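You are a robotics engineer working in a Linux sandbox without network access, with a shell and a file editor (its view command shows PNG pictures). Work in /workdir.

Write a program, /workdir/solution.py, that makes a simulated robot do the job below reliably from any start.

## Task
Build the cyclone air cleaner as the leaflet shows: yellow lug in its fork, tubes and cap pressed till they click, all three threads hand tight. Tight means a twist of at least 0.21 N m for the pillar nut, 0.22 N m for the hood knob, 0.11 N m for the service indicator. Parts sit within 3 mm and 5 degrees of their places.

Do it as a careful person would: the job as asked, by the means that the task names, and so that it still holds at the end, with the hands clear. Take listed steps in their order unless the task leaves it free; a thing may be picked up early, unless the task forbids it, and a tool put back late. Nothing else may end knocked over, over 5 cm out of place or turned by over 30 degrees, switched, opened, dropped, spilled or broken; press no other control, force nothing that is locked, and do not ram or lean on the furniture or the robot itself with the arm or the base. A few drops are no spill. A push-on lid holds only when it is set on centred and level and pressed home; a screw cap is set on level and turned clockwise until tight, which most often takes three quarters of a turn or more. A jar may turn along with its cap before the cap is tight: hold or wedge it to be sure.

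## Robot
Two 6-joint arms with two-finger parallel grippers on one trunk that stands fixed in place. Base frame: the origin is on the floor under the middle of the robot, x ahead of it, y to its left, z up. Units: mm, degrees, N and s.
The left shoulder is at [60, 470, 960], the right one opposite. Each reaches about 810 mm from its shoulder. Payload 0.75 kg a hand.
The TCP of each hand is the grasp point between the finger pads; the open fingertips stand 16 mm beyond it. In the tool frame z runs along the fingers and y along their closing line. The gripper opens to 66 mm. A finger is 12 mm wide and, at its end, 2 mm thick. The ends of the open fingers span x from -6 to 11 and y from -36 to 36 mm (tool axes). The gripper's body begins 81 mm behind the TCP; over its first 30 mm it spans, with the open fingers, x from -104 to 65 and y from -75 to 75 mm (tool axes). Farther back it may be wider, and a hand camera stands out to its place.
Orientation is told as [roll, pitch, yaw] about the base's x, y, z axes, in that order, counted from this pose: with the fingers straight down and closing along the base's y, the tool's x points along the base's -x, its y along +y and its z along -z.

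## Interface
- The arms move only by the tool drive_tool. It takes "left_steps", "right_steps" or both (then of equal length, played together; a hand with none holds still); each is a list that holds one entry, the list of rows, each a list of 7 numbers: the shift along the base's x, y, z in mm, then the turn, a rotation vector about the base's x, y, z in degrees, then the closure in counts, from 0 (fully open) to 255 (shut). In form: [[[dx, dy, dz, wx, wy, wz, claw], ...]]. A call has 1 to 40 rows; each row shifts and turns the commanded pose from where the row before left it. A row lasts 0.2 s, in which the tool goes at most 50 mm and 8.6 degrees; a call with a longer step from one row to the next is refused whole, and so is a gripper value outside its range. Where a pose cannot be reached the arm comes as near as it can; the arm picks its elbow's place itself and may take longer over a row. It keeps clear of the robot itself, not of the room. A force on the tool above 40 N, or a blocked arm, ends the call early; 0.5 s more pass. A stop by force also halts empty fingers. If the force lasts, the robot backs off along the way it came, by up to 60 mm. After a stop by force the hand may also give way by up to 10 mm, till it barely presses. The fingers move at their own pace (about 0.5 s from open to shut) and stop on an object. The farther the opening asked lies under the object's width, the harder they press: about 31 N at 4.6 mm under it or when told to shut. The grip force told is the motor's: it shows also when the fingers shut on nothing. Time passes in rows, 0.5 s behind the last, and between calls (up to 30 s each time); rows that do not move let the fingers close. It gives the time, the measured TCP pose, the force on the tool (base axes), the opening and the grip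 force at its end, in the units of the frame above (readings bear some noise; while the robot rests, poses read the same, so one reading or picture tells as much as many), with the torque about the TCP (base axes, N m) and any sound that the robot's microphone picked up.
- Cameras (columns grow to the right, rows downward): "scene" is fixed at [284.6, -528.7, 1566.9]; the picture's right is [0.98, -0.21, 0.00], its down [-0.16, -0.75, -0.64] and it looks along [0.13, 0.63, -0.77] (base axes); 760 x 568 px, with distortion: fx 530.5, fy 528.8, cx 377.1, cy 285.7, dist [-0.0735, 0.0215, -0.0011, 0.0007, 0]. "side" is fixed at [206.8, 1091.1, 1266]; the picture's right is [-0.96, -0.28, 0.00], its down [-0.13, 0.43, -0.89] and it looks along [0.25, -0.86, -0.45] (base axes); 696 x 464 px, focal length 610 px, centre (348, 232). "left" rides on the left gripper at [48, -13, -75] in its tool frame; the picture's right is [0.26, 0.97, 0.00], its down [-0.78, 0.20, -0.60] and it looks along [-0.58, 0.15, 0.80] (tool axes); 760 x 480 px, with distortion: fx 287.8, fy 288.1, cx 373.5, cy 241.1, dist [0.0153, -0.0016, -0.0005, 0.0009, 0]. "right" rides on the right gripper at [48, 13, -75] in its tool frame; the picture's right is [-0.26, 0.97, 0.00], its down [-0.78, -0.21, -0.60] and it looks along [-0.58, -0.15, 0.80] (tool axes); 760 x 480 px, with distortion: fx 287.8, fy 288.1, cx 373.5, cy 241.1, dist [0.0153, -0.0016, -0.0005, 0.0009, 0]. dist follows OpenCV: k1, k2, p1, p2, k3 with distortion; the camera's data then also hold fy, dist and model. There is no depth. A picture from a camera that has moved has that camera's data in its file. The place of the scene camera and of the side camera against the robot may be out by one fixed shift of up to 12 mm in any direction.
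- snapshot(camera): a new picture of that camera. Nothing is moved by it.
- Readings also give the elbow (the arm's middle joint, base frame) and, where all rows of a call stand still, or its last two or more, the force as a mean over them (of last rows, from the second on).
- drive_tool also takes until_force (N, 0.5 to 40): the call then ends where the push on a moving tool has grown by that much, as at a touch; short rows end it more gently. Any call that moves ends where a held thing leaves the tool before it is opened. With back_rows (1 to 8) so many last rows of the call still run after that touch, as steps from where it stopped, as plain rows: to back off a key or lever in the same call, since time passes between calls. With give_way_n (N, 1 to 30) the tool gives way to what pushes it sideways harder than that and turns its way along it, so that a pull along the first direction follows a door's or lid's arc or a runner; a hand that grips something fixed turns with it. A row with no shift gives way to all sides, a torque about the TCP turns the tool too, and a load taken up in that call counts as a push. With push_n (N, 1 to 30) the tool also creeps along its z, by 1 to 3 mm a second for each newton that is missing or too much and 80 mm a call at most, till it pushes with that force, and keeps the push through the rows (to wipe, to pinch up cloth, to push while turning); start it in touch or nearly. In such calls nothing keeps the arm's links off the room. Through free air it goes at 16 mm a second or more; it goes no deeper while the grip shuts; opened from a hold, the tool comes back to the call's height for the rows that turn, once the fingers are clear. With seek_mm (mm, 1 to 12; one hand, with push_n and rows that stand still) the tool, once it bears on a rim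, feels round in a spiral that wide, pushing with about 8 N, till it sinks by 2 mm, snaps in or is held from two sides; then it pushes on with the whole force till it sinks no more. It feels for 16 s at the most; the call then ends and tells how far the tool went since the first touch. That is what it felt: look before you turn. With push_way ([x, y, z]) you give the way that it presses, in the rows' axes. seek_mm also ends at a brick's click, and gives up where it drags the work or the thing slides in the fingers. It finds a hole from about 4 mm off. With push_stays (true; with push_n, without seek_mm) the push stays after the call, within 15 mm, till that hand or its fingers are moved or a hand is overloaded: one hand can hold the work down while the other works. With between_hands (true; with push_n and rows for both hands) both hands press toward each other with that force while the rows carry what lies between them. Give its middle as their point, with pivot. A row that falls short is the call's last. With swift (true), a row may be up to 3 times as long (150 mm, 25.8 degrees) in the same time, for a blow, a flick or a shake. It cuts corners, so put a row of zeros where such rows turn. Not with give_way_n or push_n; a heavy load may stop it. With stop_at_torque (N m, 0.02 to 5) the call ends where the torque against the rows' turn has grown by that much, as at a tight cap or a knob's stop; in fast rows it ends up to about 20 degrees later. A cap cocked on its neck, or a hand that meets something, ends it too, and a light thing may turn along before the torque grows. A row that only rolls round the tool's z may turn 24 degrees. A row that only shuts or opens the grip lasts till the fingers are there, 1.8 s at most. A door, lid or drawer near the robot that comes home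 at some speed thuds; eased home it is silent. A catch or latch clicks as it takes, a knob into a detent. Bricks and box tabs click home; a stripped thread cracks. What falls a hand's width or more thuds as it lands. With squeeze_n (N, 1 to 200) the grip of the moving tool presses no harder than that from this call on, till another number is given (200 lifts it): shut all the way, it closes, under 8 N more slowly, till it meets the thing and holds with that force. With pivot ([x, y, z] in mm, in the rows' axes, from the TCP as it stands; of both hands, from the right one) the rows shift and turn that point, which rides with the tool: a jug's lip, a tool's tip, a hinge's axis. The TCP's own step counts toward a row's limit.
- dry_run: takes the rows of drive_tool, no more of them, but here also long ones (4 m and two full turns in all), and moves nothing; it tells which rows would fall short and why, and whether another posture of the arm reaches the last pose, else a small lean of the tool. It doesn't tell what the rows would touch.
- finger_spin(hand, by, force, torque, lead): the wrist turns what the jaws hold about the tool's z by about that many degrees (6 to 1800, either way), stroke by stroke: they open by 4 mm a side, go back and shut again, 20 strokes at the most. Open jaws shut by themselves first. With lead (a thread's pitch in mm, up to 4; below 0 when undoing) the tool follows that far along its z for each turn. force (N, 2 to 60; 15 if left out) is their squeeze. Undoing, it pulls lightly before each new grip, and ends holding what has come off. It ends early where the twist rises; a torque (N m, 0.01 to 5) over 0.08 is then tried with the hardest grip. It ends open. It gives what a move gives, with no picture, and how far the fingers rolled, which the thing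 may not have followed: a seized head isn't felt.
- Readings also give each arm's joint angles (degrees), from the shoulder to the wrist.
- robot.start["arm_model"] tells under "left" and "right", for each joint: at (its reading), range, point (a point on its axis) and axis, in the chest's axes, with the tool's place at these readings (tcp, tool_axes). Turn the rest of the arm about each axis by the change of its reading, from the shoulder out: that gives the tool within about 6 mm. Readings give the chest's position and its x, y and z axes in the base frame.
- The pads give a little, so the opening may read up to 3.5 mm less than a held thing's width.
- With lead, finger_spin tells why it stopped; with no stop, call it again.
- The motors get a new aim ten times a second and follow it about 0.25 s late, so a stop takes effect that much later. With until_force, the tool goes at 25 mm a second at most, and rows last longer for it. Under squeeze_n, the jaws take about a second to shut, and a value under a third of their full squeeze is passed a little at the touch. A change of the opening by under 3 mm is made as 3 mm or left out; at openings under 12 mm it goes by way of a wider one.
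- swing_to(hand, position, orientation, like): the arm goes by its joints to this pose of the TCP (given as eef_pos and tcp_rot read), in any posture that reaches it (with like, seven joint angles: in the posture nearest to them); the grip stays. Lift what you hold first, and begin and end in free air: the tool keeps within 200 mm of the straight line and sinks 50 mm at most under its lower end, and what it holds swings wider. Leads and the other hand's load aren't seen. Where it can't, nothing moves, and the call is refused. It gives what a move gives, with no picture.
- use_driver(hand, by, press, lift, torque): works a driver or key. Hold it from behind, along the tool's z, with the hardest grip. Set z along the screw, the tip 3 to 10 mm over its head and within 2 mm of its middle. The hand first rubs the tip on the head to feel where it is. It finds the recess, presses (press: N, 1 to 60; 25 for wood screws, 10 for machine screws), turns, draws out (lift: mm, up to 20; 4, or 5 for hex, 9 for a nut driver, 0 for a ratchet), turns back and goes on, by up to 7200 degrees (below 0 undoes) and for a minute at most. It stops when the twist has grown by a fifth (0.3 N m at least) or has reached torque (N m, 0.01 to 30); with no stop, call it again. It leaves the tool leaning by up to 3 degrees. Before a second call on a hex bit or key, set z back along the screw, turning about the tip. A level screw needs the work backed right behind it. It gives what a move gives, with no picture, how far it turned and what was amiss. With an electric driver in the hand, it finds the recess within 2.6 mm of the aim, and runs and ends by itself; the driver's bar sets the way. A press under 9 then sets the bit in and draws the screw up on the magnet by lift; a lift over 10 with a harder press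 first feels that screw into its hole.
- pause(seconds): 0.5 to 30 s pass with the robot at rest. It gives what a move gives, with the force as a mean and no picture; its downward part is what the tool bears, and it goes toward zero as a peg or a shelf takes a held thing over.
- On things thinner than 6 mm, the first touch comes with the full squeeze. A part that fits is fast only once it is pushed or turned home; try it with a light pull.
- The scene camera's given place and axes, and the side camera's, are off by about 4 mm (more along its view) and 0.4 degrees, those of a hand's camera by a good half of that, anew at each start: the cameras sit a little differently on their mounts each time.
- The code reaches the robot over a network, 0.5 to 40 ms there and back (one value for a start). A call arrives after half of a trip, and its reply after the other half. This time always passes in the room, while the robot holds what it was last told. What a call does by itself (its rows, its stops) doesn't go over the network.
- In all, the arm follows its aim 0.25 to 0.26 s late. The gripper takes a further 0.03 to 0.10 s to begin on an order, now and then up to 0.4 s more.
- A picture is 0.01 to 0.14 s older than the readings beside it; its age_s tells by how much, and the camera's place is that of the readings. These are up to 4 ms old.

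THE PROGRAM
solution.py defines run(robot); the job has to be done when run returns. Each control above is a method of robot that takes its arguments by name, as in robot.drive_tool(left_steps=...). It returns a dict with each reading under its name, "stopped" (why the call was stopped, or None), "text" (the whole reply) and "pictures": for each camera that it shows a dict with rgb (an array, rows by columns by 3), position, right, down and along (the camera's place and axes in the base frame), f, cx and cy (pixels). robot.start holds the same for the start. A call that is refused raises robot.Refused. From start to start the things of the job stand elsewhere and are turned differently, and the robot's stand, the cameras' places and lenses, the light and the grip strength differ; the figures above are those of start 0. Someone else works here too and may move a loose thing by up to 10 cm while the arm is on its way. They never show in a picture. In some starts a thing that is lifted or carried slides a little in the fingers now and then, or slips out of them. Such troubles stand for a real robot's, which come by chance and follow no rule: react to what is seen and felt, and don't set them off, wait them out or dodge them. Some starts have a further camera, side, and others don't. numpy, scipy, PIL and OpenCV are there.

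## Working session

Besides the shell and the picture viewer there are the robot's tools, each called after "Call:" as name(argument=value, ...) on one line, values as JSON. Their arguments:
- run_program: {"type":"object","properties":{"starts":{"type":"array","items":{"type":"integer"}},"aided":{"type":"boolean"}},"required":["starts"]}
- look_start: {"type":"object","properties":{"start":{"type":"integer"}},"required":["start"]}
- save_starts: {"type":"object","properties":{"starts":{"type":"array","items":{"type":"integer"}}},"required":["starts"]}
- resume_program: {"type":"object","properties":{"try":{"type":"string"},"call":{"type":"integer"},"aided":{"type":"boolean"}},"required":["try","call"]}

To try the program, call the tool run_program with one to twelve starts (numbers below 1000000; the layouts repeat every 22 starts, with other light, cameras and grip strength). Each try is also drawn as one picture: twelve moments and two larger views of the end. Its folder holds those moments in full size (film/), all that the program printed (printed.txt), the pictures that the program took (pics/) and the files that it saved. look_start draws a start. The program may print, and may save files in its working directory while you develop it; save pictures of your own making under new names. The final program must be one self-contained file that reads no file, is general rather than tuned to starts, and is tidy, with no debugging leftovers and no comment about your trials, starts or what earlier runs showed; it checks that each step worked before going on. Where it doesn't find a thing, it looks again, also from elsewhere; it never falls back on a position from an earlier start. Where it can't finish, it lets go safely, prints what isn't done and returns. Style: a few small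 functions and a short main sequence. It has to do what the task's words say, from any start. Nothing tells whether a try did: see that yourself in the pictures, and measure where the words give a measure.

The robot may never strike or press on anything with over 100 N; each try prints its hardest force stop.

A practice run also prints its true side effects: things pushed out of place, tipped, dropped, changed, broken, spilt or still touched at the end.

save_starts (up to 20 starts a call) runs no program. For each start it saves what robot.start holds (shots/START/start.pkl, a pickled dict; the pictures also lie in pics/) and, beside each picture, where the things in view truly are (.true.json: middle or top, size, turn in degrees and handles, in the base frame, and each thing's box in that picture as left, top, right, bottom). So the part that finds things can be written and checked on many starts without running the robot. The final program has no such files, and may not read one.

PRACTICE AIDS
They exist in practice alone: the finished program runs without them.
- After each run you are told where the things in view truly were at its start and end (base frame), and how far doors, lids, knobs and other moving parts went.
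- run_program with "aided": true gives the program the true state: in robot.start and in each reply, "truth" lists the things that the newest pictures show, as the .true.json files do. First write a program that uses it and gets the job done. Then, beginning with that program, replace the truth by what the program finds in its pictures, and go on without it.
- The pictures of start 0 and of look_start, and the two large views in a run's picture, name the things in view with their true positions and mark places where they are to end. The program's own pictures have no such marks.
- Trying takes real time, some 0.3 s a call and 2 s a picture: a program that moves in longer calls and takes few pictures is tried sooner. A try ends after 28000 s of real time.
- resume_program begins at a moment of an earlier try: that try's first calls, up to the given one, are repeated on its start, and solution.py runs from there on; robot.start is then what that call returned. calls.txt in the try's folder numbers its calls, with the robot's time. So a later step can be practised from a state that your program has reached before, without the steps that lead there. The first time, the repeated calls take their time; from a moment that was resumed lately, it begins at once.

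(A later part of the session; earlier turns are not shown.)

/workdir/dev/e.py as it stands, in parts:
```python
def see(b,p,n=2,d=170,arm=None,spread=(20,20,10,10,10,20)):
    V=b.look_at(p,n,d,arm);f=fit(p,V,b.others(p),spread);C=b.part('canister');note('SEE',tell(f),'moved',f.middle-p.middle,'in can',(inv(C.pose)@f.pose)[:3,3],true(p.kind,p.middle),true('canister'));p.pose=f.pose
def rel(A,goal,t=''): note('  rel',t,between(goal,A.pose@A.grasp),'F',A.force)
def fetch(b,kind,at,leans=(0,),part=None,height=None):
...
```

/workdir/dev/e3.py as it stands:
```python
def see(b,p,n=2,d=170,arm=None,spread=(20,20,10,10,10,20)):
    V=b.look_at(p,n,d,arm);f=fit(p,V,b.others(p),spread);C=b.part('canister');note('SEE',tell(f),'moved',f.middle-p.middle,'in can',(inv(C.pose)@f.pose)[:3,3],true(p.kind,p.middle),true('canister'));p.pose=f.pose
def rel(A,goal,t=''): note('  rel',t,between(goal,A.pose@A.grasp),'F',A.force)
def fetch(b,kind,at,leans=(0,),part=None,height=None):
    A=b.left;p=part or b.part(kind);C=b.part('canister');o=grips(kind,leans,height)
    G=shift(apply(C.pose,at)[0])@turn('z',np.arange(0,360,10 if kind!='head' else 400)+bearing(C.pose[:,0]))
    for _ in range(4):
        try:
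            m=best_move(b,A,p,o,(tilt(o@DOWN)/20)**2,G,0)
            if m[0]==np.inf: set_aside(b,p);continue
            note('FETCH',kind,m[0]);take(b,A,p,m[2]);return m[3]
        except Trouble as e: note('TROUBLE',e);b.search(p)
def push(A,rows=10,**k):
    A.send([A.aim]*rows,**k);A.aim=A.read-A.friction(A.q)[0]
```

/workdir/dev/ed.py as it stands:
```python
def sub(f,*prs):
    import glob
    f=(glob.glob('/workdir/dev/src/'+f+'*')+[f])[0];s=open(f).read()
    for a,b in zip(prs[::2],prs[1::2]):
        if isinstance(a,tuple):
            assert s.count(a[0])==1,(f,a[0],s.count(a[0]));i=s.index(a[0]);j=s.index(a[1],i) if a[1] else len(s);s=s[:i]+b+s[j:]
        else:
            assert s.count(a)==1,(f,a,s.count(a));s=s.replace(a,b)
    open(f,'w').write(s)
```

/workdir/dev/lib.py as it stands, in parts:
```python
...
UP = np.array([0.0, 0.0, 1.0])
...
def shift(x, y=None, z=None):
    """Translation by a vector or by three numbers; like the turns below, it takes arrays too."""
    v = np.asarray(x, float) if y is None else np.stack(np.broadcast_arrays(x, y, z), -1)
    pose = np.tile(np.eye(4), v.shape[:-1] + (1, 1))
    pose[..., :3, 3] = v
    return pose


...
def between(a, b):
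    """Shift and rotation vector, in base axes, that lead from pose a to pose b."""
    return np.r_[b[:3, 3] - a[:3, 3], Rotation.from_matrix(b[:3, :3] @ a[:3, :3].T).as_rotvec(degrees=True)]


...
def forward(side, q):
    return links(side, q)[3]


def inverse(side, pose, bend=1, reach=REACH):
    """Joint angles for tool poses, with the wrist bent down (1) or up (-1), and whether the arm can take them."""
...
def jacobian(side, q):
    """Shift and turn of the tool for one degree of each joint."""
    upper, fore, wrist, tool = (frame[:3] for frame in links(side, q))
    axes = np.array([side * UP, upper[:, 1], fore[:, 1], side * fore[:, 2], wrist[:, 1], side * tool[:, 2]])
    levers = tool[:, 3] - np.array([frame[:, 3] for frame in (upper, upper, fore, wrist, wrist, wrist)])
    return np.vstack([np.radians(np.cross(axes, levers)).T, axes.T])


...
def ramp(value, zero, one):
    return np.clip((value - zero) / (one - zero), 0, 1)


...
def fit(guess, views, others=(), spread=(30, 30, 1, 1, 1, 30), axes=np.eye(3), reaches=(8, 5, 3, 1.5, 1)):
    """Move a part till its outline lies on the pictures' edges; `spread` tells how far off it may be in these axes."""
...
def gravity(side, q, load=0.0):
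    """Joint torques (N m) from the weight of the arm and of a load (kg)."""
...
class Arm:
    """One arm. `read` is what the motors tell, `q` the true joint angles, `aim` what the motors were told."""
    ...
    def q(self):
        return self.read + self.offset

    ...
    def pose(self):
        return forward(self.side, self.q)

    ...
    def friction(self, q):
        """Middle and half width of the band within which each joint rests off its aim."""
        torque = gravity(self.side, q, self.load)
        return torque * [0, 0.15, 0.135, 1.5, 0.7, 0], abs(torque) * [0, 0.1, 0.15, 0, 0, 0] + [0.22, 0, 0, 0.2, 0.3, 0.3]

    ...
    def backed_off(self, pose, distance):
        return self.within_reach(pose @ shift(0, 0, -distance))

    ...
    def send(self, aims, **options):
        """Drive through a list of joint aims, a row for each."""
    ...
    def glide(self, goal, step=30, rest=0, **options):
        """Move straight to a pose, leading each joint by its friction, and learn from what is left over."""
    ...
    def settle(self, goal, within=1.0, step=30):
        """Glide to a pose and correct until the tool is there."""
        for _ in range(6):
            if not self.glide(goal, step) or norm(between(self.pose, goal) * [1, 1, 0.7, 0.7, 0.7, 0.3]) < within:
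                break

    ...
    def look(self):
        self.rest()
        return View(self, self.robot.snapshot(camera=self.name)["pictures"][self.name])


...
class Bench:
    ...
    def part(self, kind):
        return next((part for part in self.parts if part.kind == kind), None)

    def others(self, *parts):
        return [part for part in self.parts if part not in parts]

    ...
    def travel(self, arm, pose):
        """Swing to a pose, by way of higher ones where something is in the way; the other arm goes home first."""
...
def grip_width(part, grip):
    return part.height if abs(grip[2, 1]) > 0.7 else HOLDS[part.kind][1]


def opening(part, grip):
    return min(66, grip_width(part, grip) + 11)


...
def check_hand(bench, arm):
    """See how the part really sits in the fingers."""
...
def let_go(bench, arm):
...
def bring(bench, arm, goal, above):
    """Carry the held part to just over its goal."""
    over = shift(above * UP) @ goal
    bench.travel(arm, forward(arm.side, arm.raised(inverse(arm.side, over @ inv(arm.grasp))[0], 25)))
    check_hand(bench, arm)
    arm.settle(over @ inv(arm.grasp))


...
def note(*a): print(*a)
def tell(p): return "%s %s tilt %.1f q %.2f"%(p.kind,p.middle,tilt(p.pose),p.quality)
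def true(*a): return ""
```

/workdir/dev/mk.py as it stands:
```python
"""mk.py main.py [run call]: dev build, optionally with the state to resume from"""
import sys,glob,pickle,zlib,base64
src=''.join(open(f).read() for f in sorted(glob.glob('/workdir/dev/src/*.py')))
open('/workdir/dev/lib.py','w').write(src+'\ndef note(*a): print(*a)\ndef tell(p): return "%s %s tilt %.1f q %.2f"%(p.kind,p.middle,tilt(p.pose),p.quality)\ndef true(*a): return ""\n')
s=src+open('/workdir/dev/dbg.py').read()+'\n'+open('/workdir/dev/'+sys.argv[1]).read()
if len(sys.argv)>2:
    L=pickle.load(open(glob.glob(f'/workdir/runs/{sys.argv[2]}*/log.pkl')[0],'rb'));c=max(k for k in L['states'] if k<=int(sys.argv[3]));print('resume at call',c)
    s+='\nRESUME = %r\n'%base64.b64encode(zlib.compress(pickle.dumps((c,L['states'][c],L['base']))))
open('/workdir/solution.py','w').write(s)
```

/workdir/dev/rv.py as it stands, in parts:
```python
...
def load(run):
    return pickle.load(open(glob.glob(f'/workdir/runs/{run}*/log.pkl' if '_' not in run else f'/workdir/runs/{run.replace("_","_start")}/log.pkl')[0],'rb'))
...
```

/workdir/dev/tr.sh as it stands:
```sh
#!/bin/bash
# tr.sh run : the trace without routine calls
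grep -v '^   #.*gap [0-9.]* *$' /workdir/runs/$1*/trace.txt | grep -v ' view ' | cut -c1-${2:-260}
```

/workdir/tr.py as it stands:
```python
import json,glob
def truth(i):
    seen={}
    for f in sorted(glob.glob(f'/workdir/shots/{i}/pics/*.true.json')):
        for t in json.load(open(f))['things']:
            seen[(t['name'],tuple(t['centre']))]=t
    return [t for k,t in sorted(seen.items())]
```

Call:
run_program(starts=[0,1,2], aided=true)

```text
start 0: the program ran to its end; ended at 204 s after 238 calls; force stops 0; side effects: none; picture: runs/015_start0/film.png
truly, at the start (base frame, mm): cleaner canister middle [602.0, 262.0, 794.0], turned 57.0 degrees; safety element middle [514.0, 507.0, 769.0], turned -169.0 degrees; main element middle [487.0, 630.0, 782.0], turned 91.0 degrees; sealing washer middle [394.0, -118.0, 765.0], turned -81.0 degrees; cyclone head middle [647.0, 532.0, 786.0], turned -97.0 degrees; rain hood middle [607.0, -1.0, 758.0], turned -87.0 degrees; pillar nut middle [621.0, -179.0, 751.0], turned -130.0 degrees; hood knob middle [505.0, -251.0, 751.0], turned 6.0 degrees; service indicator middle [330.0, -194.0, 754.0], turned 91.0 degrees; transit cap middle [397.0, -257.0, 747.0], turned 86.0 degrees; swirl tube middle [346.0, 214.0, 752.0], turned -68.0 degrees; swirl tube middle [409.0, 343.0, 752.0], turned -57.0 degrees; swirl tube middle [366.0, 115.0, 752.0], turned 45.0 degrees; swirl tube middle [346.0, 328.0, 752.0], turned -101.0 degrees; swirl tube middle [422.0, 236.0, 753.0], turned 178.0 degrees; swirl tube middle [394.0, 286.0, 753.0], turned 44.0 degrees
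truly, at the end (base frame, mm): cleaner canister middle [602.0, 262.0, 794.0], turned 57.0 degrees; safety element middle [514.0, 507.0, 769.0], turned -169.0 degrees; main element middle [487.0, 630.0, 782.0], turned 91.0 degrees; sealing washer middle [394.0, -118.0, 765.0], turned -81.0 degrees; cyclone head middle [647.0, 532.0, 786.0], turned -97.0 degrees; rain hood middle [607.0, -1.0, 758.0], turned -87.0 degrees; pillar nut middle [621.0, -179.0, 751.0], turned -130.0 degrees; hood knob middle [505.0, -251.0, 751.0], turned 6.0 degrees; service indicator middle [330.0, -194.0, 754.0], turned 91.0 degrees; transit cap middle [397.0, -257.0, 747.0], turned 86.0 degrees; swirl tube middle [346.0, 214.0, 752.0], turned -68.0 degrees; swirl tube middle [409.0, 343.0, 752.0], turned -57.0 degrees; swirl tube middle [366.0, 115.0, 752.0], turned 45.0 degrees; swirl tube middle [346.0, 328.0, 752.0], turned -101.0 degrees; swirl tube middle [422.0, 236.0, 753.0], turned 178.0 degrees; swirl tube middle [394.0, 286.0, 753.0], turned 44.0 degrees

start 1: the program ran to its end; ended at 208 s after 238 calls; force stops 0; side effects: none; picture: runs/015_start1/film.png
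truly, at the start (base frame, mm): cleaner canister middle [533.0, 202.0, 794.0], turned -91.0 degrees; safety element middle [373.0, 519.0, 769.0], turned -161.0 degrees; main element middle [372.0, 235.0, 782.0], turned 96.0 degrees; sealing washer middle [423.0, -190.0, 760.0], turned -67.0 degrees; cyclone head middle [639.0, 549.0, 786.0], turned -129.0 degrees; rain hood middle [615.0, -65.0, 758.0], turned -90.0 degrees; pillar nut middle [419.0, 118.0, 752.0], turned -92.0 degrees; hood knob middle [522.0, -271.0, 751.0], turned 170.0 degrees; service indicator middle [319.0, 38.0, 754.0], turned 4.0 degrees; transit cap middle [641.0, -218.0, 747.0], turned -35.0 degrees; swirl tube middle [322.0, -82.0, 752.0], turned -177.0 degrees; swirl tube middle [501.0, -37.0, 753.0], turned 158.0 degrees; swirl tube middle [320.0, -10.0, 752.0], turned -135.0 degrees; swirl tube middle [645.0, 92.0, 753.0], turned -59.0 degrees; swirl tube middle [432.0, -297.0, 753.0], turned 130.0 degrees; swirl tube middle [333.0, -274.0, 753.0], turned 75.0 degrees
truly, at the end (base frame, mm): cleaner canister middle [533.0, 202.0, 794.0], turned -91.0 degrees; safety element middle [373.0, 519.0, 769.0], turned -161.0 degrees; main element middle [372.0, 235.0, 782.0], turned 96.0 degrees; sealing washer middle [423.0, -190.0, 760.0], turned -67.0 degrees; cyclone head middle [639.0, 549.0, 786.0], turned -129.0 degrees; rain hood middle [615.0, -65.0, 758.0], turned -90.0 degrees; pillar nut middle [419.0, 118.0, 752.0], turned -92.0 degrees; hood knob middle [522.0, -271.0, 751.0], turned 170.0 degrees; service indicator middle [319.0, 38.0, 754.0], turned 4.0 degrees; transit cap middle [641.0, -218.0, 747.0], turned -35.0 degrees; swirl tube middle [322.0, -82.0, 752.0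], turned -177.0 degrees; swirl tube middle [501.0, -37.0, 753.0], turned 158.0 degrees; swirl tube middle [320.0, -10.0, 752.0], turned -135.0 degrees; swirl tube middle [645.0, 92.0, 753.0], turned -59.0 degrees; swirl tube middle [432.0, -297.0, 753.0], turned 130.0 degrees; swirl tube middle [333.0, -274.0, 753.0], turned 75.0 degrees

start 2: the program ran to its end; ended at 200 s after 238 calls; force stops 0; side effects: none; picture: runs/015_start2/film.png
truly, at the start (base frame, mm): cleaner canister middle [577.0, 213.0, 794.0], turned 169.0 degrees; safety element middle [336.0, 285.0, 769.0], turned 165.0 degrees; main element middle [412.0, 495.0, 782.0], turned -103.0 degrees; sealing washer middle [383.0, -150.0, 768.0], turned -90.0 degrees; cyclone head middle [614.0, 479.0, 786.0], turned -64.0 degrees; rain hood middle [615.0, -65.0, 758.0], turned -90.0 degrees; pillar nut middle [331.0, -132.0, 750.0], turned -142.0 degrees; hood knob middle [505.0, -313.0, 758.0], turned -3.0 degrees; service indicator middle [382.0, -38.0, 773.0], turned -66.0 degrees; transit cap middle [535.0, -337.0, 747.0], turned -175.0 degrees; swirl tube middle [479.0, 63.0, 752.0], turned 59.0 degrees; swirl tube middle [326.0, -21.0, 752.0], turned 44.0 degrees; swirl tube middle [617.0, -187.0, 752.0], turned -119.0 degrees; swirl tube middle [591.0, 76.0, 752.0], turned -2.0 degrees; swirl tube middle [312.0, -245.0, 752.0], turned 138.0 degrees; swirl tube middle [382.0, 144.0, 753.0], turned 107.0 degrees
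truly, at the end (base frame, mm): cleaner canister middle [577.0, 213.0, 794.0], turned 169.0 degrees; safety element middle [336.0, 285.0, 769.0], turned 165.0 degrees; main element middle [412.0, 495.0, 782.0], turned -103.0 degrees; sealing washer middle [383.0, -150.0, 768.0], turned -90.0 degrees; cyclone head middle [614.0, 479.0, 786.0], turned -64.0 degrees; rain hood middle [615.0, -65.0, 758.0], turned -90.0 degrees; pillar nut middle [331.0, -132.0, 750.0], turned -142.0 degrees; hood knob middle [505.0, -313.0, 758.0], turned -3.0 degrees; service indicator middle [382.0, -38.0, 773.0], turned -66.0 degrees; transit cap middle [535.0, -337.0, 747.0], turned -175.0 degrees; swirl tube middle [479.0, 63.0, 752.0], turned 59.0 degrees; swirl tube middle [326.0, -21.0, 752.0], turned 44.0 degrees; swirl tube middle [617.0, -187.0, 752.0], turned -119.0 degrees; swirl tube middle [591.0, 76.0, 752.0], turned -2.0 degrees; swirl tube middle [312.0, -245.0, 752.0], turned 138.0 degrees; swirl tube middle [382.0, 144.0, 753.0], turned 107.0 degrees
```

```bash
cd /workdir/dev; cat plot.py; cat > an2.py <<'EOF'
from sv import *
D=pickle.load(open('/workdir/runs/015_start0/d.pkl','rb'))
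k=[i for i,d in enumerate(D) if d['tag']=='swing']
for a in (1,4):
  print(D[k[a]]['read'],lib.gravity(-1,D[k[a]]['read']))
  for i in range(k[a],k[a]+20):
    d,p=D[i],D[i-1];print('%-5s'%d['tag'],'daim',(d['aim']-p['aim']),'dq',(d['read']-p['read']),'e',d['read']-d['aim'],d['short'] or '')
EOF
python an2.py
```

```text
import numpy as np,cv2
def plot(panels,fn,W=1400,H=200):
    im=np.full((H*len(panels),W,3),255,np.uint8);cols=[(0,0,255),(255,0,0),(0,150,0),(0,0,0),(200,0,200),(0,160,200)]
    for k,(title,series) in enumerate(panels):
        xs=np.concatenate([s[0] for s in series]);ys=np.concatenate([s[1] for s in series])
        for s,c in zip(series,cols):
            p=np.c_[40+(W-50)*(s[0]-xs.min())/np.ptp(xs),k*H+H-8-(H-16)*(s[1]-ys.min())/max(np.ptp(ys),1e-9)].astype(np.int32)
            cv2.polylines(im,[p],False,c,1,cv2.LINE_AA)
        cv2.putText(im,'%s %.2f..%.2f  x %.1f..%.1f'%(title,ys.min(),ys.max(),xs.min(),xs.max()),(2,k*H+14),0,.45,(0,0,0));cv2.line(im,(0,k*H),(W,k*H),(0,0,0))
    cv2.imwrite(fn,im)
[-2.59 27.67 80.53  0.02 71.12 89.45] [0.   7.27 3.5  0.04 0.01 0.  ]
swing daim [  0.74  28.21 -36.39   1.42   9.89  90.24] dq [  0.28  27.45 -36.27   1.44   9.32  89.55] e [-0.21  0.17  1.12  0.09 -0.4  -0.55] 
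rest  daim [0. 0. 0. 0. 0. 0.] dq [ 0.    0.01 -0.03 -0.   -0.01  0.1 ] e [-0.21  0.18  1.09  0.09 -0.4  -0.45] 
move  daim [-0.71  0.43 -0.43  0.68  0.46 -0.21] dq [-0.37  0.62 -0.8   0.43  0.79  0.25] e [ 0.13  0.37  0.71 -0.16 -0.08  0.  ] 
rest  daim [0. 0. 0. 0. 0. 0.] dq [-0.02  0.01 -0.03  0.06 -0.01 -0.02] e [ 0.11  0.38  0.68 -0.11 -0.08 -0.02] 
move  daim [ 1.37 -0.    1.55 -1.15 -0.33 -0.7 ] dq [ 1.13 -0.02  0.84 -0.92  0.01 -0.39] e [-0.13  0.36 -0.03  0.13  0.26  0.3 ] 
zero  daim [0. 0. 0. 0. 0. 0.] dq [-0.01  0.02  0.17 -0.1  -0.02  0.01] e [-0.15  0.38  0.14  0.02  0.24  0.31] 
move  daim [ 0.23 -1.24 -1.99 -0.81 -0.86  1.7 ] dq [ 0.07 -0.01 -0.69 -0.72 -1.09  0.9 ] e [-0.3   1.62  1.44  0.11  0.01 -0.49] 
move  daim [-0.54 -0.37  0.43  1.04  1.22 -0.92] dq [-0.19 -0.44 -0.31  0.84  0.52 -0.48] e [ 0.05  1.55  0.7  -0.1  -0.69 -0.05] 
move  daim [-0.2   2.28  1.26 -0.17 -0.65 -0.26] dq [-0.22  1.09  0.63 -0.01  0.01 -0.2 ] e [ 0.03  0.37  0.07  0.06 -0.03  0.01] 
rest  daim [0. 0. 0. 0. 0. 0.] dq [-0.    0.14  0.04 -0.   -0.03  0.  ] e [ 0.03  0.51  0.11  0.06 -0.06  0.01] 
move  daim [-0.86 -2.04 -1.59 -0.15 -0.41  0.63] dq [-0.86 -0.54 -0.77 -0.2  -0.31  0.5 ] e [ 0.03  2.    0.94  0.02  0.03 -0.12] 
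zero  daim [0. 0. 0. 0. 0. 0.] dq [-0.01 -0.02 -0.05 -0.   -0.01 -0.  ] e [ 0.02  1.98  0.89  0.01  0.02 -0.12] 
move  daim [1.55 1.83 1.83 1.34 0.85 1.02] dq [1.31 0.07 0.87 1.13 0.71 0.83] e [-0.22  0.22 -0.07 -0.19 -0.11 -0.32] 
move  daim [-0.51 -0.88 -2.57 -0.81 -1.15 -2.35] dq [-0.26 -0.01 -1.4  -0.25 -0.69 -2.23] e [ 0.03  1.09  1.1   0.37  0.35 -0.2 ] 
move  daim [-0.33  0.91  0.78  0.84  0.94  0.05] dq [-0.3  -0.01  0.05  0.31  0.21  0.  ] e [ 0.06  0.17  0.37 -0.17 -0.38 -0.24] 
rest  daim [0. 0. 0. 0. 0. 0.] dq [-0.    0.01  0.07 -0.   -0.01 -0.  ] e [ 0.06  0.17  0.44 -0.17 -0.38 -0.24] 
move  daim [ 0.83 -1.23  0.    0.23 -1.2   1.75] dq [ 0.62  0.02 -0.01  0.41 -0.38  1.85] e [-0.14  1.42  0.43  0.01  0.44 -0.15] 
zero  daim [0. 0. 0. 0. 0. 0.] dq [ 0.08 -0.01  0.01 -0.01 -0.14  0.19] e [-0.07  1.42  0.44 -0.    0.3   0.04] 
move  daim [-1.4  -0.03 -0.23 -0.02  0.8   0.72] dq [-1.19  0.02 -0.06 -0.05  0.18  0.71] e [ 0.14  1.47  0.61 -0.04 -0.32  0.03] 
move  daim [ 0.79  0.96  1.04 -1.6   0.02 -0.1 ] dq [ 0.56 -0.02  0.48 -1.45  0.13  0.05] e [-0.09  0.48  0.05  0.1  -0.2   0.18] 
[-1.56 56.97 39.6   0.12 37.39  0.16] [ 0.    9.83  4.26 -0.    0.6   0.  ]
swing daim [ -0.02  27.25 -51.31  -1.33  22.18  -1.44] dq [  0.05  27.49 -51.16  -0.8   22.77  -1.55] e [ 0.02  0.31  1.32  0.12 -0.21  0.16] 
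rest  daim [0. 0. 0. 0. 0. 0.] dq [-0.01  0.05 -0.11  0.    0.07 -0.04] e [ 0.01  0.36  1.2   0.12 -0.14  0.12] 
move  daim [-0.54 -0.07 -0.41  0.34 -0.75 -1.2 ] dq [-0.46  0.34 -0.89  0.29 -0.59 -1.5 ] e [ 0.1   0.77  0.72  0.06  0.02 -0.18] 
rest  daim [0. 0. 0. 0. 0. 0.] dq [-0.03  0.04 -0.04  0.   -0.01  0.02] e [ 0.06  0.8   0.68  0.07  0.01 -0.16] 
move  daim [ 0.5   0.52 -0.01  1.12  0.47  0.6 ] dq [ 0.12  0.58 -0.18  1.38  0.42  0.17] e [-0.33  0.86  0.51  0.32 -0.03 -0.59] 
zero  daim [0. 0. 0. 0. 0. 0.] dq [ 0.    0.03 -0.05  0.12  0.03 -0.01] e [-0.32  0.89  0.46  0.44  0.   -0.6 ] 
move  daim [ 0.61 -0.55 -0.4  -2.1   1.62  1.99] dq [ 0.73  0.   -0.43 -1.99  1.86  2.14] e [-0.2   1.44  0.43  0.55  0.24 -0.45] 
move  daim [-0.3  -0.6   1.58 -0.21 -1.88 -1.26] dq [ 0.04 -0.01  0.46 -0.73 -1.21 -0.34] e [ 0.14  2.04 -0.69  0.03  0.9   0.47] 
move  daim [-0.44  0.23  0.95 -0.14  0.88 -1.51] dq [-0.63 -0.02  1.45  0.15  0.04 -2.47] e [-0.06  1.79 -0.19  0.32  0.06 -0.49] 
rest  daim [0. 0. 0. 0. 0. 0.] dq [-0.06  0.01  0.11  0.06  0.03 -0.01] e [-0.12  1.8  -0.09  0.38  0.09 -0.5 ] 
move  daim [-0.56 -0.45  0.06  1.67  0.76  0.03] dq [-0.26 -0.02  0.37  0.82  0.26  0.51] e [ 0.19  2.23  0.22 -0.47 -0.41 -0.02] 
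zero  daim [0. 0. 0. 0. 0. 0.] dq [-0.05 -0.03  0.05  0.09  0.01 -0.02] e [ 0.14  2.19  0.27 -0.37 -0.4  -0.04] 
move  daim [ 1.06  0.74 -2.07 -0.05 -1.68  1.39] dq [ 0.81  0.02 -2.9   0.39 -0.21  1.09] e [-0.11  1.48 -0.56  0.07  1.07 -0.35] 
move  daim [-0.76 -0.16  0.42 -1.65 -0.1  -0.28] dq [-0.59 -0.05  0.79 -1.27 -0.78 -0.09] e [ 0.06  1.58 -0.19  0.45  0.38 -0.16] 
move  daim [ 0.38  1.31  0.39  1.21  1.78 -0.67] dq [ 0.23  0.36  0.18  0.6   1.59 -0.29] e [-0.09  0.64 -0.41 -0.16  0.19  0.22] 
rest  daim [0. 0. 0. 0. 0. 0.] dq [0.03 0.05 0.   0.   0.   0.01] e [-0.06  0.69 -0.4  -0.16  0.19  0.23] 
move  daim [-0.66 -1.3  -1.82 -0.02 -0.89 -0.2 ] dq [-0.63 -0.01 -0.6   0.51 -0.49 -0.81] e [-0.03  1.98  0.82  0.36  0.59 -0.39] 
zero  daim [0. 0. 0. 0. 0. 0.] dq [-0.06 -0.02 -0.   -0.03 -0.02  0.11] e [-0.09  1.96  0.82  0.34  0.56 -0.28] 
move  daim [1.1  0.52 1.03 1.08 0.85 0.27] dq [ 1.02 -0.01  0.29  1.11  0.91 -0.  ] e [-0.17  1.43  0.08  0.36  0.63 -0.55] 
move  daim [-0.99  1.15 -0.96 -0.48 -1.63  0.42] dq [-0.74  0.01  0.01 -0.92 -2.21  1.09] e [ 0.08  0.29  1.04 -0.07  0.05  0.13] 
```

```bash
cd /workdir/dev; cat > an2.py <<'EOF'
from sv import *
for st in range(3):
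  D=pickle.load(open(f'/workdir/runs/015_start{st}/d.pkl','rb'))
  k=[i for i,d in enumerate(D) if d['tag']=='swing']+[len(D)]
  for a,b in zip(k,k[1:]):
    d=D[a:b];side=d[0]['side'];R=np.array([x['read'] for x in d]);E=(R-np.array([x['aim'] for x in d]))[1:];dq=np.diff(R,axis=0);g=lib.gravity(side,R[0]);s=''
    for j in range(6):
        p,n=E[dq[:,j]>.25,j],E[dq[:,j]<-.25,j];s+=' | %5.2f %4.2f ~%.2f'%((p.mean()+n.mean())/2,(n.mean()-p.mean())/2,np.r_[p-p.mean(),n-n.mean()].std())
    print(st,side,'q3 %3.0f g %4.1f %3.1f %4.1f %3.1f'%(R[0,2],*g[1:5]),s,sum(x['short'] for x in d))
  print(np.std([x['jq']-x['read'] for x in D],0))
EOF
python an2.py
```

```text
0 -1 q3 116 g  4.6 3.3 -0.0 0.1  | -0.06 0.15 ~0.10 |  0.74 0.58 ~0.14 |  0.43 0.57 ~0.10 | -0.01 0.22 ~0.14 |  0.07 0.27 ~0.16 | -0.09 -0.01 ~0.21 0
0 -1 q3  81 g  7.3 3.5  0.0 0.0  | -0.04 0.12 ~0.04 |  1.05 0.74 ~0.14 |  0.57 0.48 ~0.23 |  0.01 0.15 ~0.09 | -0.09 0.30 ~0.20 | -0.06 0.16 ~0.18 0
0 -1 q3  35 g  9.2 3.7 -0.0 0.1  | -0.04 0.06 ~0.13 |  1.66 0.79 ~0.41 |  0.72 0.03 ~0.50 | -0.05 0.14 ~0.15 |  0.09 0.25 ~0.36 | -0.09 0.14 ~0.08 0
0 -1 q3  90 g  7.7 3.8 -0.0 0.6  |  0.02 0.08 ~0.07 |  1.13 0.93 ~0.11 |  0.57 0.48 ~0.19 | -0.25 0.12 ~0.28 |  0.04 0.32 ~0.22 |  0.13 -0.08 ~0.35 0
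0 -1 q3  40 g  9.8 4.3 -0.0 0.6  | -0.05 0.11 ~0.06 |   nan  nan ~0.09 |  0.32 0.22 ~0.51 |  0.15 0.06 ~0.26 |  0.19 0.17 ~0.31 | -0.13 0.10 ~0.30 0
0 -1 q3  58 g  9.0 3.9  0.3 0.2  | -0.05 0.00 ~0.09 |  1.51 0.99 ~0.06 |  0.12 0.34 ~0.13 |  0.20 0.26 ~0.17 |  0.14 0.25 ~0.23 | -0.12 0.09 ~0.16 0
0 1 q3 116 g  4.6 3.3  0.0 0.1  |  0.08 0.15 ~0.08 |  0.62 0.61 ~0.13 |  0.54 0.47 ~0.17 | -0.03 0.11 ~0.14 |  0.06 0.26 ~0.04 |  0.07 0.19 ~0.05 0
0 1 q3  36 g  9.2 3.7  0.0 0.1  |  0.04 0.12 ~0.04 |   nan  nan ~0.33 |  0.36 0.13 ~0.63 |  0.01 0.14 ~0.13 |  0.15 0.10 ~0.42 |  0.01 0.20 ~0.10 0
0 1 q3  38 g  9.8 4.3  0.0 0.6  | -0.03 0.05 ~0.11 |  1.61 0.81 ~0.27 |  0.51 -0.01 ~0.74 | -0.03 0.15 ~0.25 |  0.24 0.18 ~0.60 | -0.06 0.11 ~0.25 0
[0.03 0.03 0.02 0.02 0.02 0.02]
1 -1 q3 116 g  4.6 3.3  0.0 0.0  | -0.03 0.21 ~0.07 |  0.65 0.58 ~0.10 |  0.45 0.46 ~0.11 | -0.04 0.23 ~0.17 | -0.01 0.21 ~0.13 |  0.04 0.14 ~0.19 0
1 -1 q3  81 g  7.3 3.5  0.0 0.0  |  0.06 0.08 ~0.11 |  1.09 0.60 ~0.39 |  0.39 0.34 ~0.22 | -0.00 0.11 ~0.14 |  0.09 0.30 ~0.20 | -0.04 0.12 ~0.19 0
1 -1 q3  36 g  9.2 3.7  0.0 0.1  | -0.03 0.03 ~0.09 |  0.86 0.84 ~0.07 |  1.05 0.24 ~0.39 | -0.12 0.12 ~0.10 | -0.30 0.15 ~0.27 | -0.08 0.17 ~0.12 0
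1 -1 q3  90 g  7.8 3.8 -0.0 0.6  |  0.07 0.06 ~0.11 |  1.14 0.89 ~0.09 |  0.66 0.42 ~0.15 | -0.04 -0.10 ~0.52 |  0.14 0.20 ~0.25 |  0.04 -0.08 ~0.68 0
1 -1 q3  39 g  9.8 4.3 -0.0 0.6  |  0.00 0.12 ~0.06 |   nan  nan ~0.00 |  0.56 -0.12 ~0.38 | -0.11 0.08 ~0.21 |  0.09 0.23 ~0.31 |  0.15 0.10 ~0.21 0
1 -1 q3  58 g  9.0 3.9  0.3 0.2  | -0.05 0.05 ~0.07 |  0.93 1.07 ~0.03 |  0.93 0.48 ~0.41 |  0.03 0.22 ~0.12 | -0.21 0.19 ~0.21 |  0.21 0.17 ~0.18 0
1 1 q3 116 g  4.6 3.3 -0.0 0.1  |  0.04 0.19 ~0.07 |  0.73 0.59 ~0.12 |  0.30 0.43 ~0.16 | -0.00 0.22 ~0.15 |  0.09 0.22 ~0.13 | -0.04 0.23 ~0.19 0
1 1 q3  35 g  9.2 3.7  0.0 0.1  |  0.08 0.08 ~0.07 |  1.10 0.45 ~0.30 |  0.56 0.25 ~0.86 |  0.02 0.18 ~0.13 | -0.22 0.09 ~0.50 |  0.03 0.23 ~0.15 0
1 1 q3  39 g  9.8 4.3  0.0 0.6  | -0.02 0.06 ~0.10 |  1.46 0.95 ~0.22 |  0.76 0.38 ~0.47 |  0.10 0.08 ~0.20 |  0.15 0.09 ~0.32 | -0.15 0.17 ~0.29 0
[0.03 0.03 0.02 0.02 0.02 0.02]
2 -1 q3 116 g  4.5 3.3 -0.0 0.1  | -0.01 0.19 ~0.13 |  0.77 0.58 ~0.12 |  0.38 0.47 ~0.03 | -0.06 0.15 ~0.14 | -0.02 0.25 ~0.11 |  0.08 0.20 ~0.32 0
2 -1 q3  80 g  7.3 3.5  0.0 0.0  | -0.03 0.11 ~0.07 |  1.07 0.84 ~0.06 |  0.49 0.42 ~0.21 |  0.10 0.18 ~0.07 | -0.05 0.19 ~0.19 | -0.08 0.11 ~0.13 0
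2 -1 q3  36 g  9.2 3.7  0.0 0.1  | -0.02 0.07 ~0.11 |  1.03 0.62 ~0.45 |  1.64 0.25 ~0.52 | -0.03 0.19 ~0.11 | -0.62 0.18 ~0.31 | -0.03 0.22 ~0.12 0
2 -1 q3  90 g  7.7 3.8  0.0 0.6  | -0.04 0.11 ~0.06 |  1.16 0.89 ~0.04 |  0.52 0.45 ~0.17 |  0.20 0.13 ~0.52 |  0.25 0.25 ~0.29 | -0.25 -0.10 ~0.58 0
2 -1 q3  39 g  9.8 4.3 -0.0 0.6  |  0.01 0.09 ~0.09 |   nan  nan ~0.00 |  0.94 0.43 ~0.59 |  0.01 0.11 ~0.23 | -0.18 0.39 ~0.24 | -0.04 0.10 ~0.25 0
2 -1 q3  58 g  9.0 3.9  0.4 0.2  | -0.05 0.09 ~0.06 |  1.43 0.87 ~0.18 |  0.71 0.45 ~0.45 | -0.03 0.14 ~0.15 | -0.10 0.24 ~0.20 |  0.15 0.14 ~0.26 0
2 1 q3 116 g  4.6 3.3 -0.0 0.1  | -0.12 0.18 ~0.10 |  0.82 0.53 ~0.07 |  0.39 0.47 ~0.15 | -0.01 0.17 ~0.15 | -0.01 0.23 ~0.15 | -0.14 0.08 ~0.13 0
2 1 q3  35 g  9.2 3.7  0.0 0.1  |  0.01 0.10 ~0.07 |  1.56 0.18 ~0.83 |  0.34 0.17 ~0.63 |  0.03 0.22 ~0.07 |  0.17 0.07 ~0.45 | -0.04 0.28 ~0.11 0
2 1 q3  39 g  9.8 4.3  0.0 0.6  | -0.05 0.04 ~0.09 |  1.50 0.81 ~0.46 |  0.95 0.26 ~0.86 |  0.12 0.14 ~0.24 | -0.18 0.13 ~0.33 | -0.05 -0.00 ~0.18 0
[0.03 0.03 0.02 0.02 0.02 0.02]/workdir/dev/an2.py:8: RuntimeWarning: Mean of empty slice.
  p,n=E[dq[:,j]>.25,j],E[dq[:,j]<-.25,j];s+=' | %5.2f %4.2f ~%.2f'%((p.mean()+n.mean())/2,(n.mean()-p.mean())/2,np.r_[p-p.mean(),n-n.mean()].std())
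numpy/_core/_methods.py:144: RuntimeWarning: invalid value encountered in scalar divide
  ret = ret.dtype.type(ret / rcount)
```

```bash
cd /workdir/dev; cat > an3.py <<'EOF'
from sv import *
X=[];Y=[];G=[]
for st in range(3):
  for d in pickle.load(open(f'/workdir/runs/015_start{st}/d.pkl','rb')):
    if d['read'][2]>75:
        J=lib.jacobian(d['side'],d['read']);tau=np.degrees(J[:3]).T@d['F']/1000+J[3:].T@d['M'];X.append(d['read']-d['aim']);Y.append(tau);G.append(lib.gravity(d['side'],d['read']))
X,Y,G=map(np.array,(X,Y,G))
for j in range(6):
    A=np.c_[Y[:,j],G[:,j],np.ones(len(X))];c=np.linalg.lstsq(A,X[:,j],rcond=None)[0];print(j,c,(X[:,j]-A@c).std().round(2),X[:,j].std().round(2),Y[:,j].std().round(2))
EOF
python an3.py; grep '#24[3-9]' ../runs/014*/trace.txt
```

```text
0 [ 0.1   0.   -0.01] 0.16 0.16 0.22
1 [0.93 0.13 0.02] 0.48 0.68 0.43
2 [ 0.52  0.46 -1.15] 0.27 0.44 0.63
3 [ 0.54  1.43 -0.02] 0.29 0.3 0.08
4 [ 0.11  0.2  -0.01] 0.29 0.3 0.36
5 [  1.46 -48.07  -0.02] 0.34 0.34 0.03
   #243 294s drive l 1 [1.7 1.  2.2] p [592.8 407.1 823.6] F [-4. -0. -1.] Mz 0.01 gap 20.1  
   #244 295s drive l 1 [1.1 0.5 1. ] p [594.5 408.1 824.8] F [-4.  0.  0.] Mz 0.01 gap 20.1  
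   #245 296s drive l 2 [-2.5 -0.1 -7.3] p [594.9 408.1 822.2] F [ 1. -1.  6.] Mz -0.01 gap 20.1  
   #246 297s drive l 2 [ 0.1 -0.4 -3.5] p [595.2 408.1 822.2] F [-2. -1.  8.] Mz 0.02 gap 20.1  
   #247 298s drive l 3 [-0.1 -0.4 -6.3] p [596.  407.9 822.1] F [-7.  0. 16.] Mz -0.03 gap 20.1  
   #248 301s drive l 15 [0. 0. 0.] p [596.4 407.8 821. ] F [-11.   1.  20.] Mz -0.02 gap 20.1 {'push_n': 20} {'heard': 'snap'}
   #249 305s drive l 15 [0. 0. 0.] p [599.5 407.6 820.9] F [-12.   2.  29.] Mz -0.03 gap 20.1 {'push_n': 30} 
```

```bash
cd /workdir/dev
python - <<'EOF'
from ed import sub
sub('40','''    def friction(self, q):
        """Middle and half width of the band within which each joint rests off its aim."""
        torque = gravity(self.side, q, self.load)
''','''    def friction(self, q, push=0):
        """Middle and half width of the band within which each joint rests off its aim while the tool pushes down."""
        torque = gravity(self.side, q, self.load - push / 9.81)
''',
'''np.clip(0.6 * (q - self.q), -0.3, 0.3) * abs(sense)''','''np.clip(0.5 * (q - self.q), -0.3, 0.3) * abs(sense) * ramp(q[2], 25, 65)''',
'''        for _ in range(6):
            if not self.glide(goal, step) or norm(between(self.pose, goal) * [1, 1, 0.7, 0.7, 0.7, 0.3]) < within:
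''','''        within *= 1 + 2 * ramp(inverse(self.side, goal)[0][2], 55, 25)
        for _ in range(6):
            if not self.glide(goal, step) or norm(between(self.pose, goal) * [1, 1, 0.7, 0.7, 0.7, 0.3]) < within:
''',
'''    def grip(self, gap, **options):''','''    def press(self, force):
        """Lean straight down on what lies under the tool, by aiming each joint as far as it will give."""
        aim = self.read - self.friction(self.q, force)[0]
        self.send([*np.linspace(self.aim, aim, 5)[1:], aim, aim])

    def grip(self, gap, **options):''')
sub('70','''    arm.grip(0)
    if abs(arm.gap - grip_width(part, grip) + 1) > 4:
''','''    arm.grip(0, squeeze_n=10 if part.kind == "washer" else 200)
    note('gap', arm.gap)  # DEV
    if not -8 < arm.gap - grip_width(part, grip) < 3:
        arm.grip(opening(part, grip))
        arm.glide(arm.backed_off(arm.pose, 50), 15)
        arm.grip(66)
''','''    check_hand(bench, arm)
    arm.settle(over @ inv(arm.grasp))
''','''    return check_hand(bench, arm)
''','''    bring(bench, arm, goal, 10)
''','''    bring(bench, arm, goal, 10)
    arm.settle(shift(10 * UP) @ goal @ inv(arm.grasp), 2)
''')
EOF
cat >> e3.py <<'EOF'
def over(b,g,above):
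    A=b.left;v=bring(b,A,g,above);C=b.part('canister');A.held.pose=v.tool@A.grasp
    f=fit(C,[v],b.others(C),(20,20,.3,.1,.1,10));ch=f.pose@inv(C.pose);note('CAN',tell(f),between(C.pose,f.pose),true('canister'))
    for p in [C]+b.fitted: p.pose=ch@p.pose
    g=ch@g;A.settle(shift(0,0,above)@g@inv(A.grasp));rel(A,g);return g
EOF
cat > m1.py <<'EOF'
def main(b):
    A=b.left;b.fitted=[b.part(k) for k in('safety element','main element')]
    g=over(b,fetch(b,'washer',(0,0,92)),22)
    for z in(18,15,12,8,4,0,-3): A.glide(shift(0,0,z)@g@inv(A.grasp),3);rel(A,g,z)
    A.look();let_go(b,A);see(b,b.part('washer'));b.fitted.append(b.part('washer'))
    g=over(b,fetch(b,'nut',(0,0,108)),6)
    b.travel(A,A.pose);A.settle(shift(0,0,4)@g@inv(A.grasp))
    for z in(1,-2,-5,-8): A.glide(shift(0,0,z)@g@inv(A.grasp),3);rel(A,g,z)
    A.look();let_go(b,A);see(b,b.part('nut'),d=200)
    b.travel(A,forward(A.side,A.home))
EOF
cat e3.py m1.py > e.py; python mk.py e.py 014 259
```

```text
resume at call 258
```

Call:
resume_program(try="014_start0", call=258, aided=true)

```text
start 0: the program ran to its end; ended at 448 s after 112 calls; force stops 0; side effects: none; picture: runs/016_start0/film.png
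truly, at the start (base frame, mm): cleaner canister middle [602.0, 262.0, 794.0], turned 57.0 degrees; safety element middle [514.0, 507.0, 769.0], turned -169.0 degrees; main element middle [487.0, 630.0, 782.0], turned 91.0 degrees; sealing washer middle [394.0, -118.0, 765.0], turned -81.0 degrees; cyclone head middle [647.0, 532.0, 786.0], turned -97.0 degrees; rain hood middle [607.0, -1.0, 758.0], turned -87.0 degrees; pillar nut middle [621.0, -179.0, 751.0], turned -130.0 degrees; hood knob middle [505.0, -251.0, 751.0], turned 6.0 degrees; service indicator middle [330.0, -194.0, 754.0], turned 91.0 degrees; transit cap middle [397.0, -257.0, 747.0], turned 86.0 degrees; swirl tube middle [346.0, 214.0, 752.0], turned -68.0 degrees; swirl tube middle [409.0, 343.0, 752.0], turned -57.0 degrees; swirl tube middle [366.0, 115.0, 752.0], turned 45.0 degrees; swirl tube middle [346.0, 328.0, 752.0], turned -101.0 degrees; swirl tube middle [422.0, 236.0, 753.0], turned 178.0 degrees; swirl tube middle [394.0, 286.0, 753.0], turned 44.0 degrees
truly, at the end (base frame, mm): cleaner canister middle [542.0, 310.0, 794.0], turned 59.0 degrees; main element middle [539.0, 311.0, 790.0], turned 48.0 degrees; sealing washer middle [539.0, 312.0, 834.0], turned 70.0 degrees; cyclone head middle [647.0, 532.0, 786.0], turned -97.0 degrees; rain hood middle [607.0, -1.0, 758.0], turned -87.0 degrees; pillar nut middle [621.0, -179.0, 751.0], turned -130.0 degrees; hood knob middle [505.0, -251.0, 751.0], turned 6.0 degrees; service indicator middle [330.0, -194.0, 754.0], turned 91.0 degrees; transit cap middle [596.0, 406.0, 798.0], turned -29.0 degrees; swirl tube middle [346.0, 214.0, 752.0], turned -68.0 degrees; swirl tube middle [409.0, 343.0, 752.0], turned -57.0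 degrees; swirl tube middle [366.0, 115.0, 752.0], turned 45.0 degrees; swirl tube middle [346.0, 328.0, 752.0], turned -101.0 degrees; swirl tube middle [405.0, 235.0, 752.0], turned -165.0 degrees; swirl tube middle [394.0, 286.0, 753.0], turned 44.0 degrees; clipboard middle [870.0, -190.0, 749.0], turned -97.0 degrees
Traceback (most recent call last):
  File "solution.py", line 1177, in run
    try: main(b)
         ~~~~^^^
  File "solution.py", line 1205, in main
    g=over(b,fetch(b,'nut',(0,0,108)),6)
  File "solution.py", line 1196, in over
    A=b.left;v=bring(b,A,g,above);C=b.part('canister');A.held.pose=v.tool@A.grasp
               ~~~~~^^^^^^^^^^^^^
  File "solution.py", line 1082, in bring
    over = shift(above * UP) @ goal
           ~~~~~~~~~~~~~~~~~~^~~~~~
ValueError: matmul: Input operand 1 does not have enough dimensions (has 0, gufunc core with signature (n?,k),(k,m?)->(n?,m?) requires 1)
```

```bash
cd /workdir/dev; ./tr.sh 016 300
```

```text
ASIDE washer [ 394.7 -115.9  762.6] tilt 17.4 yaw 1.4 q 0.67 left cost 4.3 lean 45 [360.  790.  737.9]
hover washer [ 396.7 -116.8  762.9] tilt 17.0 yaw 0.3 q 0.65 moved [ 1.9 -0.9  0.3] TRUE washer [394.0, -118.0, 765.0] yaw -81.0 tilt 17
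   #269 325s drive l 1 [0. 0. 0.] p [ 395.3 -118.8  781.2] F [-2.  3.  1.] Mz 0.0 gap 26.4 {'squeeze_n': 10} 
gap 26.4
grasp off [ 0.3  0.4 -1.3 -0.2  0.1  0. ]
in hand q 0.45 [-0.5  0.7  0.8 -0.1  0.4  0.1] washer [360.7 792.9 784.6] tilt 0.9 yaw -120.2 q 0.45 TRUE washer [365.0, 792.0, 787.0] yaw 159.0 tilt 1
FETCH washer 1.6304207032575502
hover washer [362.2 790.8 741.1] tilt 1.8 yaw -114.1 q 0.63 moved [ 2.1  1.4 -0.7] TRUE washer [365.0, 789.0, 742.0] yaw 159.0 tilt 0
   #294 355s drive l 1 [0. 0. 0.] p [370.5 790.5 756.9] F [-3. -6.  8.] Mz -0.09 gap 27.6 {'squeeze_n': 10} 
gap 27.6
grasp off [ 0.9  4.6 -0.2 -0.3  0.  -0.6]
in hand q 0.53 [ -3.3  -3.7   4.2  -0.1 -16.5   0.2] washer [538.  309.9 885.6] tilt 17.4 yaw 150.7 q 0.53 TRUE washer [536.0, 308.0, 892.0] yaw 66.0 tilt 1
CAN canister [539.6 314.8 792.9] tilt 0.2 yaw 59.2 q 0.57 [ 3.1 -1.   0.  -0.   0.1 -1.1] TRUE canister [542.0, 310.0, 794.0] yaw 59.0 tilt 0
  rel  [ 0.3  0.6 21.  -0.   0.1  0. ] F [ 0.8 -0.8  0.7]
  rel 18 [-0.9  0.5 17.6  0.1  0.5 -0.2] F [-1.7 -0.2  1.2]
  rel 15 [ 0.8 -0.2 14.2 -0.1 -0.1 -0.2] F [ 7.2 -2.5  0.3]
  rel 12 [ 0.5 -0.3 12.6 -0.1 -0.1 -0.2] F [ 6.8 -2.3 -0.7]
  rel 8 [ 0.4  0.3  7.4  0.1 -0.4  0.2] F [0.5 0.1 3.5]
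  rel 4 [ 0.2  0.   6.   0.1 -0.3  0.3] F [-0.7  0.8  1.4]
  rel 0 [ 0.4  0.4 -1.1 -0.1 -0.3  0. ] F [ 4.1 -0.5  3.2]
  rel -3 [ 0.4  0.2 -2.5 -0.1 -0.1 -0.2] F [1.1 0.9 1.7]
SEE washer [538.7 315.5 833.2] tilt 0.3 yaw 149.0 q 0.61 moved [-1.3  0.5  2.4] in can [ 0.1  1.2 91.8] TRUE washer [539.0, 312.0, 834.0] yaw 70.0 tilt 0 TRUE canister [542.0, 310.0, 794.0] yaw 59.0 tilt 0
TROUBLE there is no way to move the nut
SEARCH ['nut [ 622.  -176.4  747.7] tilt 98.0 yaw 130.4 q 0.42'] TRUE nut [621.0, -179.0, 751.0] yaw -130.0 tilt 97
TROUBLE there is no way to move the nut
SEARCH ['nut [ 622.  -175.9  747.4] tilt 98.5 yaw 136.0 q 0.34'] TRUE nut [621.0, -179.0, 751.0] yaw -130.0 tilt 97
TROUBLE there is no way to move the nut
SEARCH ['nut [ 622.1 -176.   747.6] tilt 98.3 yaw 136.1 q 0.34'] TRUE nut [621.0, -179.0, 751.0] yaw -130.0 tilt 97
TROUBLE there is no way to move the nut
SEARCH ['nut [ 622.2 -175.7  747.5] tilt 98.2 yaw 136.1 q 0.36'] TRUE nut [621.0, -179.0, 751.0] yaw -130.0 tilt 97
Traceback (most recent call last):
  File "solution.py", line 1177, in run
    try: main(b)
         ~~~~^^^
  File "solution.py", line 1205, in main
    g=over(b,fetch(b,'nut',(0,0,108)),6)
  File "solution.py", line 1196, in over
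    A=b.left;v=bring(b,A,g,above);C=b.part('canister');A.held.pose=v.tool@A.grasp
               ~~~~~^^^^^^^^^^^^^
  File "solution.py", line 1082, in bring
    over = shift(above * UP) @ goal
           ~~~~~~~~~~~~~~~~~~^~~~~~
ValueError: matmul: Input operand 1 does not have enough dimensions (has 0, gufunc core with signature (n?,k),(k,m?)->(n?,m?) requires 1)
```

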